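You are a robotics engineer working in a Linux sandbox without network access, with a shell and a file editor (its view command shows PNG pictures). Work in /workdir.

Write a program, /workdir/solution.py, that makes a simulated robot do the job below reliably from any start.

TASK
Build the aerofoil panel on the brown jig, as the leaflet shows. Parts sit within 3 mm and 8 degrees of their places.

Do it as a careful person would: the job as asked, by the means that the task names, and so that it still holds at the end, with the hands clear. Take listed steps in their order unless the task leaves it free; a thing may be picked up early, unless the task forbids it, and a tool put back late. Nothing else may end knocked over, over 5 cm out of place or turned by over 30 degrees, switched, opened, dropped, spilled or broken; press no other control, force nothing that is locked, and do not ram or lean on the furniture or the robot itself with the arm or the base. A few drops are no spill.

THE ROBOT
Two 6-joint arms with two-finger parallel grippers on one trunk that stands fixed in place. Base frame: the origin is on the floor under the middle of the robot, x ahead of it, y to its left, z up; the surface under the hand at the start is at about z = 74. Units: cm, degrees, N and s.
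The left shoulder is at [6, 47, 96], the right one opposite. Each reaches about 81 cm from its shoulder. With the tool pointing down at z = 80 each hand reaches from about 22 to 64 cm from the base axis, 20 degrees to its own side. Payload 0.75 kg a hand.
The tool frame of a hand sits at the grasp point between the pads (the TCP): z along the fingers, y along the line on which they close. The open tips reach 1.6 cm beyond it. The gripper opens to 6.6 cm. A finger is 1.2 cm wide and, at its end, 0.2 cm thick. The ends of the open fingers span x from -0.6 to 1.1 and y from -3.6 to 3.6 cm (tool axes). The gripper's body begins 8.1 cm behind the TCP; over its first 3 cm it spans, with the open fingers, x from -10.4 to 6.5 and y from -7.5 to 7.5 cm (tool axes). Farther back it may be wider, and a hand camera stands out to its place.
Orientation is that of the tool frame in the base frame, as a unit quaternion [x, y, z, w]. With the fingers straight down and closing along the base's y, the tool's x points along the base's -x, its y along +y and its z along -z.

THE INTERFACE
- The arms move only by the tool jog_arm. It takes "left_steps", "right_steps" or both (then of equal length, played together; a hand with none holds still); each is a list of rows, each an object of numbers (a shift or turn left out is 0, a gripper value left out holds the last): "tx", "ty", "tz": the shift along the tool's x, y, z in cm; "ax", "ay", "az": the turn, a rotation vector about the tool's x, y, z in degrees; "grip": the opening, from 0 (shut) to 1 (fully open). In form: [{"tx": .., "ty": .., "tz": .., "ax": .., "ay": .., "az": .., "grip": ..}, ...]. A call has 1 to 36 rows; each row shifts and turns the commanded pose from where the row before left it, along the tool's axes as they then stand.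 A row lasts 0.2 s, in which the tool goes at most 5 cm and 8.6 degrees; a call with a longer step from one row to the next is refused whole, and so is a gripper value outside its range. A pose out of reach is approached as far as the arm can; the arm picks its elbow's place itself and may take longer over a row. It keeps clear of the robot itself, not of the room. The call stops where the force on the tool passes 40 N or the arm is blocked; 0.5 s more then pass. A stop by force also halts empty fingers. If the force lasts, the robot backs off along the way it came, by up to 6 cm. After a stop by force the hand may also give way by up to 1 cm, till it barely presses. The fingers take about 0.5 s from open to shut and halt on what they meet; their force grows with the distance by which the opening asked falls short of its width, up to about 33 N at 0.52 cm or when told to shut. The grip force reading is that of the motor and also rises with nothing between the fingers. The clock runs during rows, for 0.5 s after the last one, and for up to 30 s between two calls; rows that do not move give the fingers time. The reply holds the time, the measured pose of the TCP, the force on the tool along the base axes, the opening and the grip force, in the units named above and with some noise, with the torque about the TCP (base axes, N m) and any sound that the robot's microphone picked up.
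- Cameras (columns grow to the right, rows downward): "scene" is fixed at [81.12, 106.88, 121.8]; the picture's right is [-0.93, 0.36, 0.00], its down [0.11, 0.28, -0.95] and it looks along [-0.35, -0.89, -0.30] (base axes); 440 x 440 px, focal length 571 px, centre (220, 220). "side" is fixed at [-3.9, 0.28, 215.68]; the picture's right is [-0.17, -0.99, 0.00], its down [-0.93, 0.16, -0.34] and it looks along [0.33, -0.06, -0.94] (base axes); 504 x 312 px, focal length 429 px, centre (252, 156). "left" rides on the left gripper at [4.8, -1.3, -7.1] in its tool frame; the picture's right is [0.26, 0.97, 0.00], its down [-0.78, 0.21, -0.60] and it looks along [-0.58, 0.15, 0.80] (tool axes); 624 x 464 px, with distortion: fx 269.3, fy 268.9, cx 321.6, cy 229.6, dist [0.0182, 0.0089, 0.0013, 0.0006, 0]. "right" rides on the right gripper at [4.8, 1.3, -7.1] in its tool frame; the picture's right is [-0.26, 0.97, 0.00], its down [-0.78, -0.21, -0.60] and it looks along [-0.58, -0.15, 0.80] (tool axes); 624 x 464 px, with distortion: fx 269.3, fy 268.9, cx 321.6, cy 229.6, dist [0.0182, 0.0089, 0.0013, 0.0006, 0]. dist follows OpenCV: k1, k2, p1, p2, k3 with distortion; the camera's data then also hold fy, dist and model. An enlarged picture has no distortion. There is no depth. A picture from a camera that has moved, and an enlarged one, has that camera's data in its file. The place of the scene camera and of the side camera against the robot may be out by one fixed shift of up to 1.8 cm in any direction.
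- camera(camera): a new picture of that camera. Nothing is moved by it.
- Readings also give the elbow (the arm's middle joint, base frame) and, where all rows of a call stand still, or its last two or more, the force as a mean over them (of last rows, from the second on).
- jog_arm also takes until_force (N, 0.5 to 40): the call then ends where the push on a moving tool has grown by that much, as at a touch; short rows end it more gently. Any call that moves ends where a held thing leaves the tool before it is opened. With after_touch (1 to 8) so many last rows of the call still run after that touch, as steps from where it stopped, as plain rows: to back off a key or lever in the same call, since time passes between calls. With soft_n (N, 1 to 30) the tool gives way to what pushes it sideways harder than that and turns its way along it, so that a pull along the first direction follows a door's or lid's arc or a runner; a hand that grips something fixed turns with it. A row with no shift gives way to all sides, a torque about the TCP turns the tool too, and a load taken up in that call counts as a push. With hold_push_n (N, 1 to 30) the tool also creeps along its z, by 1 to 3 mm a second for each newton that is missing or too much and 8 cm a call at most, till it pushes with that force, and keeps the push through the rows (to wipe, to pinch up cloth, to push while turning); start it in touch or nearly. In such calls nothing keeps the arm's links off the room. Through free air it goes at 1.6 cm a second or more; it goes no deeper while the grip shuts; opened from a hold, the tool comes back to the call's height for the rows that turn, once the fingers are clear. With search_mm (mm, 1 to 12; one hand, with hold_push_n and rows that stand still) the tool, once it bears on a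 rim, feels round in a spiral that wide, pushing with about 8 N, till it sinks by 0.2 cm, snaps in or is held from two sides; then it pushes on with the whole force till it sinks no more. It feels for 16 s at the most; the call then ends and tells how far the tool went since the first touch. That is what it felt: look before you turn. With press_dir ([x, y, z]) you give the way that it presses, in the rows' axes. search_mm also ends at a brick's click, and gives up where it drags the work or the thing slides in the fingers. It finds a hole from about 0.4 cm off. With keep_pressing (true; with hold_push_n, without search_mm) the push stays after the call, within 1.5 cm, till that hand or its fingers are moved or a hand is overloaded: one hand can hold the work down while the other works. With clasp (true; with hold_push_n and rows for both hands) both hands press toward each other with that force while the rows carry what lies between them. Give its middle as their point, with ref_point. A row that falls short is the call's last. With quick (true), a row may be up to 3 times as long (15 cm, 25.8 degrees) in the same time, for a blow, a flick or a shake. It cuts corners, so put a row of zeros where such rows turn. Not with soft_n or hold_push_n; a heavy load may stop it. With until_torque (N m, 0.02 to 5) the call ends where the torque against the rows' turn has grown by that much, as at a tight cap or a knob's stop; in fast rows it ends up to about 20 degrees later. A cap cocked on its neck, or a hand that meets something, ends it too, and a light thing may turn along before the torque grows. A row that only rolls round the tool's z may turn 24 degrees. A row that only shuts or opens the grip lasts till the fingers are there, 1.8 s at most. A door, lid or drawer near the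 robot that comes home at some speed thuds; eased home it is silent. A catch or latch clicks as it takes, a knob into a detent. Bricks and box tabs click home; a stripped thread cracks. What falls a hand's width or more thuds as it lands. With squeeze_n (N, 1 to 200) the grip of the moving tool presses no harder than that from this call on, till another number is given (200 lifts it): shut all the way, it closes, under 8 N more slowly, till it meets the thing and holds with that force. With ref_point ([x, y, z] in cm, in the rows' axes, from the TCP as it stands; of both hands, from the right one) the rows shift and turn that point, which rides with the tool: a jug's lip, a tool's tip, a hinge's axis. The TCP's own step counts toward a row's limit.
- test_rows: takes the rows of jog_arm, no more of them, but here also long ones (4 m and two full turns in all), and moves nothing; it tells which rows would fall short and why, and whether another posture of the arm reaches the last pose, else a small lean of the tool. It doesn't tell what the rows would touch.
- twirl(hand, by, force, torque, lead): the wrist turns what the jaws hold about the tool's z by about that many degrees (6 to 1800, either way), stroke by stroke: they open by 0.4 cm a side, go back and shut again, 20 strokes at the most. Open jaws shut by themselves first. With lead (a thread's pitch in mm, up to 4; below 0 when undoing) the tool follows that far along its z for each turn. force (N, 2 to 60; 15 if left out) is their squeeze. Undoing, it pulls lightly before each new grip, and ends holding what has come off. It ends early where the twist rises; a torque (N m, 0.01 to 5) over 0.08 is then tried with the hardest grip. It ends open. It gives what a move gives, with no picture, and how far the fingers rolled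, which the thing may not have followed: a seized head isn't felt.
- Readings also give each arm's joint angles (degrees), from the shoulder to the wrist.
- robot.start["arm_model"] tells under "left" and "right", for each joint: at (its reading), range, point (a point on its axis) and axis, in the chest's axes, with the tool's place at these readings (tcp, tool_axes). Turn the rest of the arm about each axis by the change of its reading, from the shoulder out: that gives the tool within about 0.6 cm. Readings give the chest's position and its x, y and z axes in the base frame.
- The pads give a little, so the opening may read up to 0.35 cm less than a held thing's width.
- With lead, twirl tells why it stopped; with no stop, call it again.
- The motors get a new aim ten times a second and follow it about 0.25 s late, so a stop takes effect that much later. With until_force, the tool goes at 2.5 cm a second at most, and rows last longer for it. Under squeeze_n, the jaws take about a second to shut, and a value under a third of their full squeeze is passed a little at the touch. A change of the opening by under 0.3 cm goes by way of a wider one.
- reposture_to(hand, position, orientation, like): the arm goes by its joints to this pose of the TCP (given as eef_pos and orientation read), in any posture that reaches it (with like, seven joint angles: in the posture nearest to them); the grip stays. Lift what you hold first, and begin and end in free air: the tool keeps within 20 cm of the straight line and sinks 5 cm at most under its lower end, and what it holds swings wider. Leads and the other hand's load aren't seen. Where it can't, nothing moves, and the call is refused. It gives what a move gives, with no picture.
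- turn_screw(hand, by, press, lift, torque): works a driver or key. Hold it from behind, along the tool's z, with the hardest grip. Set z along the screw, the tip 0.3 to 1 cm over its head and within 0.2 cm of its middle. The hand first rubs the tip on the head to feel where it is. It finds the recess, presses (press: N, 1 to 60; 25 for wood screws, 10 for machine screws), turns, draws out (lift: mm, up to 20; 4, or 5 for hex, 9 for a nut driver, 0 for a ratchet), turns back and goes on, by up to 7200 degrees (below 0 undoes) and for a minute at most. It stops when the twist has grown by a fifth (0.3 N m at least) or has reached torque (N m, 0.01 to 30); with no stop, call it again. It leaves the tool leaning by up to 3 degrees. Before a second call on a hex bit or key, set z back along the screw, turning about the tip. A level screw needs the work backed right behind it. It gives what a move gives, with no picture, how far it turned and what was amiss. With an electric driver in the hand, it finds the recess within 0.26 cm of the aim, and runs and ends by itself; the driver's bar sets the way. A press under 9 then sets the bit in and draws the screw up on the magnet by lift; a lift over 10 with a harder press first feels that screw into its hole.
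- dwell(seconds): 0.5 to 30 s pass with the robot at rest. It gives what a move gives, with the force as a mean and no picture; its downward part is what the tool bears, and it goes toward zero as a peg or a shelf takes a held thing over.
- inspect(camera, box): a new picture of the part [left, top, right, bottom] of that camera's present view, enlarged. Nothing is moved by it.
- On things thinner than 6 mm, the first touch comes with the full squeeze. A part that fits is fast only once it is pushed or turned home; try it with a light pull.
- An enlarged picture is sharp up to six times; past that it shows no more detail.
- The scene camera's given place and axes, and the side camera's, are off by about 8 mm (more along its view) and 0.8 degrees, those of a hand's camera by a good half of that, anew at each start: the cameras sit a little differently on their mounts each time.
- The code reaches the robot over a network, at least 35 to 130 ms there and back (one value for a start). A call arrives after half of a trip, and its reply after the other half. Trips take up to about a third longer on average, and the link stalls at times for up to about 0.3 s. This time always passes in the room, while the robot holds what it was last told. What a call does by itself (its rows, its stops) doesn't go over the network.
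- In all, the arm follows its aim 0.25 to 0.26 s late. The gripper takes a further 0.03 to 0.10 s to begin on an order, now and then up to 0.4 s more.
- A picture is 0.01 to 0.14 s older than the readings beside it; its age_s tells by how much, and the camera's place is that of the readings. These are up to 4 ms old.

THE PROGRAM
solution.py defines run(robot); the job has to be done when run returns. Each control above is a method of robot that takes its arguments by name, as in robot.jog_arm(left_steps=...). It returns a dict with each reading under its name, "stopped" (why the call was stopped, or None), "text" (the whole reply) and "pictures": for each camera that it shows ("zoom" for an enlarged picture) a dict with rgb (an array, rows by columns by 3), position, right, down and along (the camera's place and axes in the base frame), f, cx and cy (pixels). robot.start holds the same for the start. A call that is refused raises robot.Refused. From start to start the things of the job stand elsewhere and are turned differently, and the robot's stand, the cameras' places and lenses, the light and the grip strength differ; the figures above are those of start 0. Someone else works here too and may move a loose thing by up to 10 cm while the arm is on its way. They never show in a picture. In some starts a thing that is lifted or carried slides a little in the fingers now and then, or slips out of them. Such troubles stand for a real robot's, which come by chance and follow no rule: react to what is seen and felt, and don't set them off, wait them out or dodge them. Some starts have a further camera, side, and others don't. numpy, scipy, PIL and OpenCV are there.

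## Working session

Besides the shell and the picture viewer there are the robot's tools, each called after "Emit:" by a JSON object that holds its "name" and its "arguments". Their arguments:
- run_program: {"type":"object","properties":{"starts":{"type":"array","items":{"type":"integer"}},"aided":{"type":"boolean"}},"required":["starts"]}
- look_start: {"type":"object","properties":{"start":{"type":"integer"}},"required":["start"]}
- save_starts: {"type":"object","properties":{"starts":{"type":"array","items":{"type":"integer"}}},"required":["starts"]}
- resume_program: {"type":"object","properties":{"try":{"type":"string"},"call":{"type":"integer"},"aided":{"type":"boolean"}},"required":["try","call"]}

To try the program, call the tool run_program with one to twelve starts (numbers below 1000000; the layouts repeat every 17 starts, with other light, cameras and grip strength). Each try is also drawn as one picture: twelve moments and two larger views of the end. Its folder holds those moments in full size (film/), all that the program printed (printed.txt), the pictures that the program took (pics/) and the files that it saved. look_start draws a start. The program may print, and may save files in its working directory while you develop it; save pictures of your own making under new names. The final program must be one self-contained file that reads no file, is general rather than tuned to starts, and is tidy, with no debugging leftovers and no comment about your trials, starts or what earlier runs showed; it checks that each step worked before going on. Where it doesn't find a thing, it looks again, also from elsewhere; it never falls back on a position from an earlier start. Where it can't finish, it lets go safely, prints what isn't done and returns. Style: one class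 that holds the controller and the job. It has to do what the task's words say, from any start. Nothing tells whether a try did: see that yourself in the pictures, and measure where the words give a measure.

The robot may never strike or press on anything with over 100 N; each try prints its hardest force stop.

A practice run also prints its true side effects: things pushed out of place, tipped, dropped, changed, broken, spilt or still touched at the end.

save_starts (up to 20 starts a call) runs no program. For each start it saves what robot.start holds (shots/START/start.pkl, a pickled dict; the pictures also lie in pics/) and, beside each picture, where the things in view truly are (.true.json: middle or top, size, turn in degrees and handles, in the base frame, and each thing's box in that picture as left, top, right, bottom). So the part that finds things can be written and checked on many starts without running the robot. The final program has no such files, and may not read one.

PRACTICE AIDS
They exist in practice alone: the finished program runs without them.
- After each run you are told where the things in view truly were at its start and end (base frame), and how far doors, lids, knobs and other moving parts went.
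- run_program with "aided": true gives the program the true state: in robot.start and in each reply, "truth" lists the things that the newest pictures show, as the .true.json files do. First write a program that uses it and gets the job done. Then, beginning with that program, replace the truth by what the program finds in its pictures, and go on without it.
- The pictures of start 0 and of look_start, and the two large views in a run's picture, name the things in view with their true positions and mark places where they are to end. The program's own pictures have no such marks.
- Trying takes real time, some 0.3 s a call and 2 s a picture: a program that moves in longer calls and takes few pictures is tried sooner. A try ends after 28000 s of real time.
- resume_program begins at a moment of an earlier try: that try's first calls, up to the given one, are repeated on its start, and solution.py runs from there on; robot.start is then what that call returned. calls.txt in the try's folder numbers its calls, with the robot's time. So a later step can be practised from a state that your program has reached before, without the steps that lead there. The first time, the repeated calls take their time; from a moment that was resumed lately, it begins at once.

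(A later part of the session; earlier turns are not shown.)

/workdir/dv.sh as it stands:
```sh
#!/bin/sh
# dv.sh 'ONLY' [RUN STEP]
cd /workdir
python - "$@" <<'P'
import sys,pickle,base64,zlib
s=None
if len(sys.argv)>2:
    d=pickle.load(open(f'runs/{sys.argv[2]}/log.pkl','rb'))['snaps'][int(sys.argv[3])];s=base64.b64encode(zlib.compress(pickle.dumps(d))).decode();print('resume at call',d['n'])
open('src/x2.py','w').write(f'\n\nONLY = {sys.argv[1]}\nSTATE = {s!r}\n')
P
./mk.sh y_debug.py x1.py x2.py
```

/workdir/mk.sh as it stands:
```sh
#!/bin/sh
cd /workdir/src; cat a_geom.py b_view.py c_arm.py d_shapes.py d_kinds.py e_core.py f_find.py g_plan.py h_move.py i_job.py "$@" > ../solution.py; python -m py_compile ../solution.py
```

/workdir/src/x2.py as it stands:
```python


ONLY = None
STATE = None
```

```bash
cd /workdir; cat src/h_move.py
```

```text
    # ------------------------------------------------------------ fine moves

    def glide(self, arm, *goals, **options):
        """Takes a hand along straight lines through poses."""
        tools = []
        for a, b in zip((arm.tool(), *goals), goals):
            distance, angle = apart(a, b)
            tools.extend(a @ exp6(log6(inv(a) @ b) * np.linspace(0, 1, int(max(distance / 0.9, angle / 4)) + 2)[1:, None]))
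        postures = arm.joints(np.array(tools))
        if arm.room(postures).min() < -8:
            raise Failed(f"a way is out of the {arm.name} arm's reach")
        self.follow(arm, postures, arm.sag, **options)

    def nudge(self, arm, goal):
        """One correction of the aim toward a pose; a joint that has to turn back is first taken across its play."""
        miss = arm.joints(goal) - arm.q
        if not abs(miss).max() < 20 or abs(arm.load()).max() > 6:
            raise Failed(f"the {arm.name} arm does not get to a pose")
        crossing = np.where(abs(miss) > 0.04, np.sign(miss) * Arm.PLAY - arm.slack, 0)
        self.drive(arm, self.spaced(arm, [arm.aim, arm.aim + 0.9 * miss + 0.8 * crossing]))

    def correct(self, arm, goal, tolerance, tries=4, points=((0, 0, 1.6),), sink=0.0):
        """Corrects a hand till some points of it are near enough; it may stay too low by sink."""
        for k in range(tries):
            miss = carry(arm.tool(), points) - carry(goal, points)
            low = np.clip(-miss[:, 2].mean(), 0, sink)
            if np.linalg.norm((miss + [0, 0, low]) * [1, 1, 0.3 if sink else 1], axis=1).max() < tolerance * (1 + 0.1 * k):
                break
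            self.nudge(arm, shift(z=-low) @ goal)

    def steady(self, arm, *target, **options):
        """The same in free air, where the arm's load can be read off."""
        self.correct(arm, *target, **options)
        arm.sag = arm.load()

    def lower(self, arm, goal, push=0.6):
        """Takes a hand straight down to a pose, or till the aim lies that far under it because it bears on something."""
        for _ in range(18):
            height = arm.tool()[2, 3] - goal[2, 3]
            if height < 0.05 or arm.strain() > push:
                break
            self.nudge(arm, shift(z=max(height - 0.45, -0.1)) @ goal)

    # ------------------------------------------------------------ handling the parts

    def measure_hold(self, arm, views=None):
        """Finds how a part lies in the fingers: flat between the pads, but it may have slid or turned there.

        Tells whether it lies much as before, so that the plan still holds."""
        if not arm.grips(arm.span):
            self.lose(arm)
            raise Failed("a part is no longer in the fingers")
        views, pads = views or [self.look(arm)], shift(0.24, 0, 1.2)
        arm.held.place = arm.tool() @ arm.anchor
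        if not self.track(views, arm.held, arm.tool() @ pads, [0.25, 0.04, 0.25, 0.7, 4, 0.7], [0.7, 0.04, 0.7, 0.7, 13, 0.7]):
            raise Failed("a held part does not show")
        arm.hold = inv(arm.tool()) @ arm.held.place
        slide = log6(inv(pads) @ arm.hold @ inv(arm.anchor) @ pads) * [1, 0, 1, 0, 1, 0]
        if np.linalg.norm(slide[:3]) < 0.45 and abs(slide[4]) < 7:
            return True
        arm.anchor = pads @ exp6(slide) @ inv(pads) @ arm.anchor
        return False

    def lose(self, arm):
        self.forget(arm.held)
        arm.held = None

    def close_on(self, arm, thing, grasp, away):
        """Brings the open fingers round a part, along a way that a function of the distance gives, and shuts them."""
        tool, width, _ = grasp
        goal = thing.place @ tool
        self.glide(arm, away(goal, 3.5), away(goal, 2.6), width=opened(width))
        self.steady(arm, away(goal, 2.4), 0.25, sink=0.4)
        self.glide(arm, away(goal, 0.35))
        self.steady(arm, goal, 0.12)
        off = log6(inv(arm.tool()) @ goal)
        if np.linalg.norm(off[:3]) > 0.6:
            raise Failed("the fingers did not get round a part")
        self.drive(arm, [], 2, 0, squeeze_n=thing.kind.squeeze)
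        if not arm.grips(width):
            self.grip(arm, opened(width))
            self.glide(arm, away(goal, 6))
            raise Failed("the fingers did not close on a part")
        arm.held, arm.span, thing.stuck = thing, width, False
        arm.hold = arm.anchor = exp6(off * [1, 0, 1, 0, 1, 0]) @ inv(tool)

    def open_to_look(self, arm, pose_there, width):
        wide = self.free_room(arm, pose_there[None], 6.6)[0] > 0.5
        self.travel(arm, pose_there, width=6.6 if wide else opened(width))
        return self.look(arm)

    def pick(self, arm, thing, place, grasp):
        """Looks at a part once more from close by and, if it lies as planned for, takes and lifts it."""
        thing.place = place
        self.park(self.other(arm))
        before = backed(place @ grasp[0], np.array([6.5, 5.5, 4.5, 3.5]))
        self.find_again(self.open_to_look(arm, before[(arm.room(arm.joints(before)) > 0).argmax()], grasp[1]), thing)
        distance, angle = apart(place, thing.place)
        if distance < 1.0 and angle < 10:
            self.close_on(arm, thing, grasp, backed)
            self.glide(arm, shift(z=5) @ arm.tool())
            self.measure_hold(arm)

    def hand_over(self, giver, taker, place, grasp):
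        thing = giver.held
        self.travel(giver, place @ inv(giver.hold))
        if not self.measure_hold(giver):
            return
        view = self.open_to_look(taker, thing.place @ grasp[0] @ shift(z=-6), grasp[1])
        held_at = thing.place
        if not self.track([view], thing, held_at @ grasp[0], [0.3, 0.3, 0.3, 1, 1, 1]):
            raise Failed("the second hand does not see the part")
        along = (inv(held_at) @ thing.place)[1, 3]
        if thing.kind.long and abs(along) > 1.2:
            giver.hold = giver.anchor = giver.hold @ shift(y=along)
            return self.move_hands()
        taker.trim, thing.place = held_at @ inv(thing.place), held_at
        self.close_on(taker, thing, grasp, lambda tool, distance: tool @ shift(z=-distance))
        giver.held = None
        self.grip(giver, opened(giver.span, 0.8))
        self.glide(giver, giver.tool() @ shift(z=-7))
        self.park(giver)
        self.measure_hold(taker)

    def let_go(self, arm, by):
        """Eases off, so that the fingers don't sink as they open, and opens them till they are free."""
        self.follow(arm, [arm.q], arm.sag)
        self.grip(arm, opened(arm.span, by))
        if arm.width > opened(arm.span, by) + 0.2:
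            self.grip(arm, opened(arm.width, 0.5))
        arm.held = None
        self.glide(arm, backed(arm.tool(), 6))

    def put_down(self, arm, place):
        self.travel(arm, shift(z=4) @ place @ inv(arm.hold))
        if self.measure_hold(arm):
            self.glide(arm, shift(z=0.7) @ place @ inv(arm.hold))
            self.lower(arm, shift(z=-0.5) @ place @ inv(arm.hold), 0.35)
            self.let_go(arm, 1.4)

    def set_aside(self, arm):
        """Lets go of whatever a hand holds just above a free part of the table."""
        x, y, yaw = grid(np.arange(-21, 16, 3), np.arange(-48, 46, 3), np.arange(0, 360, 45))
        depth = max(carry(arm.hold, arm.held.shape.cloud)[:, 2].max(), 1.7)
        tools = self.jig.place @ shift(x, y, depth + 0.4 - BOARD) @ pointing(yaw)
        tools = tools[arm.room(arm.joints(tools)) > 8]
        tools = tools[np.argsort(np.linalg.norm(tools[:, :3, 3] - carry(self.jig.place, (-5, 30 * arm.side, 0)), axis=1))]
        self.park(self.other(arm))
        for some in np.array_split(tools, 30):
            some = some[self.clearance(arm.held.shape, shift(z=1.6) @ some @ arm.hold, [arm.held, arm.body], 1.9) >= 1.9]
            some = some[self.free_room(arm, shift(z=1.2) @ some) > 1.4] if len(some) else some
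            if len(some):
                self.travel(arm, shift(z=5) @ some[0])
                self.glide(arm, shift(z=1.2) @ some[0])
                self.lower(arm, some[0], 0.35)
                self.forget(arm.held)
                return self.let_go(arm, 2.5)
        raise Failed("there is no room to put a part down")

    def look_from(self, *arms):
        """Pictures from hands that are over the jig, each measured against it."""
        views = [self.look(arm) for arm in arms]
        for view in views:
            self.calibrate(view)
        return views

    def watch(self, arm):
        """Measures the jig and the hold in one picture; the other hand looks at the end of a long part."""
        return self.measure_hold(arm, self.look_from(*[self.other(arm)] * arm.held.kind.long, arm))

    def misfit(self, thing, place):
        """How far the ends of a part lie beside, and how far above, where they would at a place."""
        ends = thing.shape.ends()
        misses = min(carry(thing.place @ thing.kind.turns, ends) - carry(place, ends), key=lambda each: abs(each).sum())
        return np.linalg.norm(misses[:, :2], axis=1).max(), misses[:, 2].max()

    def rub(self, arm, size):
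        """Moves a hand's aim to and fro, along the span and across it, while it bears on something."""
        tool, load = arm.tool(), arm.load()
        moves = [shift(y=size), shift(y=-size), shift(0.6 * size, 0.6 * size), shift(-0.6 * size, -0.6 * size),
                 shift(-0.6 * size, 0.4 * size), shift(0.6 * size, -0.4 * size), shift()]
        self.follow(arm, np.repeat(arm.joints(np.array(moves) @ tool), 3, 0), load)

    def insert(self, arm, seat, goal):
        """Lines a held part up over its seat, lowers it in, and lets go once it is seen to be in."""
        thing, helper = arm.held, self.other(arm)
        drop = goal[2, 3] - (self.jig.place @ seat.place)[2, 3]

        def above(height):
            return shift(z=height - drop) @ goal @ inv(arm.hold)

        if not thing.kind.long:
            self.park(helper)
        self.travel(arm, above(seat.depth + 4))
        if thing.kind.long:
            self.travel(helper, self.viewpoint(helper, carry(self.jig.place, (seat.place[0, 3], 17 * helper.side, 1)), 21), width=6.6)
            if not self.watch(arm):
                return
        self.glide(arm, above(seat.depth + 1.3))
        for _ in range(3):
            for height, tolerance in ((0.9, 0.2), (0.65, 0.075)):
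                if not self.watch(arm):
                    return
                self.steady(arm, above(seat.depth + height), tolerance, 9, carry(arm.hold, thing.shape.ends()), 0.4)
            for size in (0, 0.3, 0.5):
                if size:
                    self.rub(arm, size)
                self.lower(arm, above(drop - 0.15))
                self.watch(arm)
                beside, over = self.misfit(thing, goal)
                if beside < 0.3 and over < 0.6 * (seat.depth - drop):
                    self.let_go(arm, 0.5)
                    self.grip(arm, 6.6)
                    return self.settle(thing, seat, self.look_from(*[helper] * thing.kind.long, arm))
            self.glide(arm, shift(z=seat.depth + 1.3 - (thing.place[2, 3] - goal[2, 3] + drop)) @ arm.tool())
        raise Failed(f"the {seat.name} does not go in")

    def press(self, thing, place):
        """Presses on a part with the shut fingers, where it lies highest above its place, and draws it toward that."""
        spots = carry(min(thing.place @ thing.kind.turns, key=lambda each: apart(each, place)[1]), thing.kind.spots)
        ways = carry(place, thing.kind.spots) - spots
        spot, way = spots[ways[:, 2].argmin()], ways[ways[:, 2].argmin()]
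        yaw, lean, toward = grid(np.arange(-180, 180, 30), np.arange(0, 41, 10), (-45, 0, 45))
        tools = pose(spot) @ leaning(yaw, lean, toward) @ shift(-0.24, 0, -1.62)
        costs = self.access_costs(thing, np.eye(4)[None], tools, np.zeros(len(tools)), 0)[0] + np.tile(lean / 10, 2)
        if not np.isfinite(costs.min()):
            raise Failed(f"no hand can press on the {thing.kind.name}")
        arm, tool = self.arms[costs.argmin() // len(tools)], tools[costs.argmin() % len(tools)]
        self.park(self.other(arm))
        self.travel(arm, shift(z=3.5) @ tool, width=0)
        self.look_from(arm)
        self.glide(arm, shift(z=0.9) @ tool)
        self.steady(arm, shift(z=0.7) @ tool, 0.12, sink=0.3)
        self.lower(arm, shift(z=min(way[2], 0) - 0.4) @ tool, 0.7)
        if np.linalg.norm(way[:2]) > 0.15:
            self.correct(arm, shift(*way[:2]) @ arm.tool(), 0.07, 6)
        self.glide(arm, shift(z=5) @ arm.tool())

    def look_at_seat(self, thing):
        """New pictures of a part on the jig, of a long part one of either end."""
        x, y = (inv(self.jig.place) @ thing.place)[:2, 3]
        spots = [(self.right, -14), (self.left, 14)] if thing.kind.long else [(self.left if y > 8 else self.right, y)]
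        views = []
        for arm, y in spots:
            views.append(self.view_of(arm, x, y, 22, 0, self.random.uniform(0, 30), self.random.uniform(-60, 60)))
            self.calibrate(views[-1])
        return views

    def measure_seat(self, views, thing, place):
        """How far a part that should be at a place lies beside it and above it; infinitely far if it does not show."""
        thing.place = place
        if self.track(views, thing, place, [0.15, 0.15, 0.2, 1, 1.5, 0.7], [0.3, 0.3, 0.6, 3, 6, 2]):
            beside, over = self.misfit(thing, place)
            if over > -0.2:
                return beside, over
        return np.inf, np.inf

    def settle(self, thing, seat, views):
        """Makes sure that a part lies in its seat: presses it home if it is a little off, and looks again if in doubt."""
        place, thing.seat, thing.stuck = self.jig.place @ seat.place, None, True
        for limit in (0.19, 0.22, 0.25, 0.28):
            beside, over = self.measure_seat(views, thing, place)
            if max(beside, over) < limit:
                thing.place, thing.seat = place, seat
                return
            if limit == 0.28:
                break
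            if beside < 1.2:
                self.press(thing, place)
            views = self.look_at_seat(thing)
        raise Failed(f"the {seat.name} does not sit in its place")
```

```bash
cd /workdir; cat src/x1.py; cat src/d_kinds.py; ./dv.sh None
```

```text
import base64, zlib


def f2(v, n=2):
    return '[' + ' '.join(f'{x:.{n}f}'.replace('0.', '.', 1) if abs(x) < 1 else f'{x:.{n}f}' for x in np.ravel(v)) + ']'


class Exp(PanelBuilder):
    """Logs everything into trace.txt, and scenes into log.pkl."""
    def __init__(self, robot):
        if STATE:
            fake = dict(f=1, cx=1, cy=1, right=[1, 0, 0], down=[0, 1, 0], along=[0, 0, 1], position=[0, 0, 0], rgb=np.zeros((9, 9, 3)))
            robot.start = dict(robot.start, pictures=dict(left=fake, right=fake))
        super().__init__(robot)
        self.scenes, self.trace, self.depth, self.log = {}, open('trace.txt', 'w'), 0, []
        self.snaps, self.out = {}, ''
    def say(self, *a):
        print(f'{self.robot.n:4d}', ' ' * self.depth, *a, file=self.trace, flush=True)
    def rel(self, T):
        v = log6(inv(self.jig.place) @ T); return f2(v[:3]) + f2(v[3:], 1)
    def drive(self, arm, aims, rest=0, width=None, **o):
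        q0, a0 = arm.q.copy(), arm.aim.copy()
        try:
            super().drive(arm, aims, rest, width, **o)
        except Failed:
            self.say('STOP', [s for s in self.robot.last['text'].split('\n') if 'reach' in s or 'stop' in s or 'heard' in s]); raise
        finally:
            self.log.append(dict(n=self.robot.n, arm=arm.name, q0=q0, a0=a0, q=arm.q.copy(), aim=arm.aim.copy(), slack=arm.slack.copy(), rest=rest, rows=len(aims), held=arm.held is not None, adrift=arm.adrift, force=arm.force, width=arm.width, tool=arm.tool(), strain=arm.strain(), text=self.robot.last['text']))
        if width is not None and not len(aims): self.say('grip', arm.name[0], width, '->', arm.width, self.robot.last[arm.name + '_gripper_force'])
    def look(self, arm):
        view = super().look(arm); view.n = self.robot.n; self.keep(view); return view
    def keep(self, view):
        self.scenes[view.n] = dict(camera=view.camera, arm=view.arm.name, mount=view.arm.mount, width=view.arm.width, jig=self.jig.place, ref=len(self.reference.edges),
                                   hold=view.arm.hold if view.arm.held else None, bodies=[(a.width, a.body.place) for a in self.arms],
                                   things=[(t.kind.name, t.place, t.seat is not None, self.holder(t) is not None) for t in self.things if t.kind],
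                                   fixtures={k: getattr(self, k).place for k in ('leaflet', 'rack', 'stand')})
    def calibrate(self, view, start=None):
        ok = super().calibrate(view, start); self.keep(view)
        if not ok or (self.rack.place is not None and (view.share[0] < .6 or abs(view.share[2][:3]).max() > .12)): self.say('cal', view.arm.name[0], ok, f'{view.share[0]:.2f}', view.share[1], f2(view.share[2]))
        return ok
    def track(self, views, thing, frame, *sigmas):
        view = views[0]; view.share = 0, 0, np.zeros(6)
        ok = super().track(views, thing, frame, *sigmas)
        for v in views: self.keep(v)
        self.say('track', view.arm.name[0], 'ok' if ok else 'FAILED', f2(view.share[:2]), f2(view.share[2][:3]) + f2(view.share[2][3:], 1), '@', self.rel(thing.place)); return ok
    def rub(self, arm, size):
        T = arm.tool(); super().rub(arm, size); self.say('rub', size, f2(arm.tool()[:3, 3] - T[:3, 3]))
    def note(self, thing):
        super().note(thing)
        if thing in self.things: self.say('note', thing.kind.name, f'{thing.merit:.2f}', self.rel(thing.place), thing in self.things)
    def find_again(self, view, thing):
        b = thing.place
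        try: super().find_again(view, thing)
        finally: self.keep(view); self.say('again', f'{thing.merit:.2f}', f2(log6(inv(b) @ thing.place)))
    def steady(self, arm, goal, *a, **k):
        n = self.robot.n; super().steady(arm, goal, *a, **k); T = arm.tool()
        self.say('steady', self.robot.n - n, f2(T[:3, 3] - goal[:3, 3]), f2(log6(T @ inv(goal))[3:], 1))
    def lower(self, arm, goal, *a, **k):
        n = len(self.log); super().lower(arm, goal, *a, **k)
        self.say('lower', ' '.join(f2(l['tool'][:3, 3] - goal[:3, 3])[:-1] + f" s{l['strain']:.1f}]" for l in self.log[n:]))
    def misfit(self, thing, place):
        m = super().misfit(thing, place); self.say('misfit', f2(m)); return m
    def press(self, thing, place):
        self.say('PRESS', thing.kind.name); self.out += ' P'; super().press(thing, place)
    def look_at_seat(self, thing):
        self.say('RELOOK', thing.kind.name); self.out += ' L'; return super().look_at_seat(thing)
    def route(self, arm, goal, width):
        t = time.process_time()
        try: r = super().route(arm, goal, width); return r
        finally:
            if time.process_time() - t > 1: self.say('slow route', f'{time.process_time() - t:.1f}')
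    def recover(self):
        self.say('RECOVER', repr(sys.exc_info()[1])); super().recover()
    def get_bearings(self):
        if STATE: self.restore(pickle.loads(zlib.decompress(base64.b64decode(STATE))))
        else: super().get_bearings()
    def survey(self):
        if not STATE: super().survey(); self.out += f' s:{self.robot.n}'
    def search(self, kind, count=1):
        if len(self.loose(kind)) < count: self.say('SEARCH', kind.name, count)
        super().search(kind, count)
    def check_panel(self):
        self.snaps[20] = self.snapshot(); self.say('=== 20 check'); super().check_panel()
    def fill(self, seat):
        k = self.steps.index(seat)
        if self.filled(seat) or (ONLY and k not in ONLY): return
        self.snaps.setdefault(k, self.snapshot()); n = self.robot.n; self.say(f'=== {k} {seat.name} {seat.place[1, 3]:.1f}')
        try: super().fill(seat)
        finally:
            if self.robot.n - n > 60 or self.failures: self.out += f' {k}:{self.robot.n - n}' + '!' * self.failures
    def snapshot(self):
        arms = [{k: getattr(a, k) for k in 'errors trim slack sag parked adrift aim mount q width'.split()} for a in self.arms]
        return dict(arms=arms, cov=self.covariance, fix={k: getattr(self, k).place for k in ('jig', 'room', 'leaflet', 'rack', 'stand')}, hints=[(k.name, p) for k, p in self.hints],
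                    things=[(t.kind.name, t.place, t.merit, None if t.seat is None else self.steps.index(t.seat)) for t in self.things if t.kind], n=self.robot.n)
    def restore(self, s):
        for a, d in zip(self.arms, s['arms']):
            a.__dict__.update(d)
        self.covariance, self.hints, self.robot.n = s['cov'], [(self.kinds[k], p) for k, p in s.get('hints', [])], s['n']
        for k, T in s['fix'].items(): getattr(self, k).place = T
        for name, T, merit, k in s['things']:
            t = Thing(self.kinds[name].shape, T, self.kinds[name]); t.merit, t.seat = merit, None if k is None else self.steps[k]; self.things.append(t)
            if t.seat and 'rib' in name: self.reference = Shape().add(self.reference, np.eye(4)).add(t.shape, t.seat.place)
        self.move_hands()


def traced(name):
    def f(self, *a):
        arm = a[0]; g = a[-1]
        extra = f"tip{f2(carry(g[0], (.24, 0, 1.62)), 1)} z{f2(g[0][:3, 2], 1)} cam{f2(g[0][:3, 0], 1)}" if isinstance(g, tuple) else ''
        self.say(name.upper(), arm.name, extra); self.depth += 1
        try: return getattr(PanelBuilder, name)(self, *a)
        finally: self.depth -= 1
    f.__name__ = name
    setattr(Exp, name, f)


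for _n in ('pick', 'hand_over', 'put_down', 'insert', 'set_aside'): traced(_n)


def run(robot):
    import io, contextlib
    B = Exp(Recorder(robot)); t0 = time.process_time(); text = io.StringIO()
    try:
        with contextlib.redirect_stdout(text): B.build()
    except Exception:
        traceback.print_exc(limit=-3, file=sys.stdout)
    print('jig', f2(B.jig.place[:2, 3], 1), B.out, f'cpu {time.process_time() - t0:.0f}', text.getvalue().strip().split('\n')[-1][:70])
    pickle.dump(dict(log=B.log, scenes=B.scenes, snaps=B.snaps), open('log.pkl', 'wb'))


def jaws(width, floor, frames=np.eye(4), xs=(0,), leans=(0,), cost=0.0):
    """Grasps that close along a frame's y and reach down to its z = floor: the tool's pose, the width and a cost."""
    x, lean, flip = grid(xs, leans, (0, 180))
    tools = shift(x, 0, floor + 0.5 * abs(np.sin(np.radians(lean)))) @ pointing(0, lean) @ spin("z", flip) @ shift(-0.24, 0, -1.62)
    return [(frame @ tool, width, cost + abs(slant) / 45) for frame in frames.reshape(-1, 4, 4) for tool, slant in zip(tools, lean)]


def all_round(axis, width, middle, depth=0.3):
    """Grasps from every side that close along an axis of a part."""
    frame = {"x": spin("z", 90), "y": np.eye(4), "z": spin("x", 90)}[axis]
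    return jaws(width, -depth, pose(middle) @ frame @ spin("y", np.arange(0, 360, 30)), cost=3)


class Kind:
    """A kind of part: its form, its colour by warmth (red over blue), redness (over green) and brightness, and its grasps."""

    def __init__(self, name, shape, colour, grasps, spots, turns=(), squeeze=200, drops=(0,), white=None):
        self.name, self.shape, self.colour, self.squeeze = name, shape, colour, squeeze
        self.turns = np.array([np.eye(4), *turns])       # those that leave it looking the same
        self.drops = np.array(drops)                     # the heights from which it slides home by itself
        self.spots = np.array(spots)                     # where it may be pressed on
        self.white = white                               # points on a white piece of it
        self.long = bool(np.ptp(shape.cloud[:, 1]) > 30)
        self.rests = shape.rests()
        self.grasps = [grasp for grasp in grasps if shape.clearance(gripper(round(grasp[1] + 0.2, 1)), grasp[0][None], 0.1)[0] > 0]


def kinds():
    ends, across, leans = (np.eye(4), spin("z", 180)), spin("z", 90), np.arange(-45, 46, 15)
    bar_spots, rib_spots = [(0, y, 0.4) for y in (-13.8, 0, 13.8)], [(-4.6, 0, 2.55), (0, 0, 2.33), (4.2, 0, 1.52)]

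    def bar_grasps(floor):
        return [grasp for y in np.arange(-3, 4) * 4.6 for grasp in jaws(0.8, floor, across, [y], leans, abs(y) / 3)]

    def rib_grasps(width):
        upright = [grasp for x, floor, cost in ((-6.8, 0.8, 5), (-4.5, 1.1, 3), (-2.1, 1.1, 1), (-0.1, 1.1, 0), (1.9, 0.7, 1), (4.6, 0.3, 3),
                                                (6.6, 0.15, 5)) for grasp in jaws(width, floor, xs=[x], leans=leans, cost=cost)]
        return (upright + jaws(width, -1.2, spin("y", 180), (-1.9, 2.1), (-45, 0, 45), 3)
                + jaws(2.5, 0.03 - width / 2, shift(-1, 0, 1.25) @ spin("x", np.array([90, -90])), leans=(-20, 0, 20), cost=3))

    def nose_grasps():
        return all_round("y", 4.1, (0.4, 0, 1.3)) + all_round("x", 4.5, (0, 0, 1.0), 0.4) + all_round("z", 2.55, (1.2, 0, 1.28))

    return {kind.name: kind for kind in (
        Kind("spruce spar", spar(), lambda warm, red, bright: (warm > 0.32) & (red < 0.4), bar_grasps(-0.28), bar_spots,
             [end @ spin("y", roll) for end in ends for roll in (0, 90, 180, 270)][1:]),
        Kind("carbon tube", tube(), lambda warm, red, bright: (bright < -0.55) & (abs(warm) < 0.25), bar_grasps(-0.35), bar_spots,
             [end @ spin("y", roll) for end in ends for roll in (0, -30, -15, 15, 30)][1:]),
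        Kind("plywood rib", rib(0.2, [(-5.89, 1.16, 0.58, 0), (-0.23, 1.13, 0.51, 1.22)]),
             lambda warm, red, bright: (warm > 0.15) & (warm < 0.46), rib_grasps(0.4), rib_spots),
        Kind("end rib", rib(0.3, [(-0.3, 1.55, 0.25, 0)]),
             lambda warm, red, bright: (warm < -0.15) & (bright < -0.6), rib_grasps(0.6), rib_spots),
        Kind("foam block", nose_block(), lambda warm, red, bright: (warm < -0.12) & (warm > -0.45) & (red < 0.48 * warm),
             jaws(4.1, 1.65, xs=[1.1], leans=leans) + nose_grasps(), [(0.8, 0, 2.48)], squeeze=8, drops=(1.05,)),
        Kind("tray", tray(), lambda warm, red, bright: (bright > 0.11) & (abs(warm - 0.05) < 0.14),
             jaws(3.38, 0.72, across, (-0.8, 0, 0.8), np.arange(-30, 31, 10)) + jaws(4.08, 0.8, leans=leans, cost=1)
             + all_round("x", 3.38, (0, 0, 0.8)) + all_round("y", 4.08, (0, 0, 0.8))
             + all_round("z", 1.55, (1.15, 0, 0.78)) + all_round("z", 1.55, (-1.15, 0, 0.78)),
             [(-1.23, 0, 1.55), (1.23, 0, 1.55)], ends[1:], drops=(0, 1.75)),
        Kind("servo", servo(), lambda warm, red, bright: (warm < -0.42) & (bright > -1.05),
             jaws(1.19, 1.65, across, leans=leans) + jaws(2.3, 1.85, leans=leans, cost=1.5)
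             + all_round("x", 1.19, (0, 0, 1.1), 0.2) + all_round("y", 2.3, (0, 0, 0.8), 0.2), [(0, 0.4, 3.03)],
             drops=(0, 0.4), white=level(circle(0, 0.56, 0.35, 8), 2.95)),
        Kind("pitot block", pitot(), lambda warm, red, bright: (warm > 0.8) & (red > 0.42),
             jaws(0.58, 3.0, xs=[0.4], leans=leans) + all_round("y", 0.58, (0.4, 0, 3.7), 0.2) + nose_grasps(), [(0.4, 0, 4.58)]))}


class Thing:
    """Something in the room. A part has a kind, and a seat once it lies where it belongs."""

    def __init__(self, shape, place=None, kind=None):
        self.shape, self.place, self.kind = shape, place, kind
        self.seat, self.merit = None, 0.0
        self.stuck = False      # it lies near its seat and pressing did not bring it home


class Seat:
    """Where a part belongs on the jig, and how deep it goes in between its neighbours."""

    def __init__(self, name, place, depth):
        self.name, self.place, self.depth = name, place, depth


def leaflet_steps():
    bays = (STATIONS[1:] + STATIONS[:-1]) / 2 + [0.05, 0, 0, 0, 0, 0, -0.05]
    return ([Seat("spruce spar", shift(-3.28, 0, 0.4), 0.7)]
            + [Seat("end rib" if abs(y) > 16 else "plywood rib", shift(y=y), 1.1) for y in STATIONS]
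            + [Seat("foam block", shift(-6, y), 2.6) for y in np.delete(bays, 3)]
            + [Seat("tray", shift(-0.2), 2.5), Seat("servo", shift(-0.2), 1.55), Seat("spruce spar", shift(-3.29, 0, 2.2), 0.8),
               Seat("carbon tube", shift(2.93, 0, 1.38), 1.0), Seat("pitot block", shift(-6), 2.6)])
```

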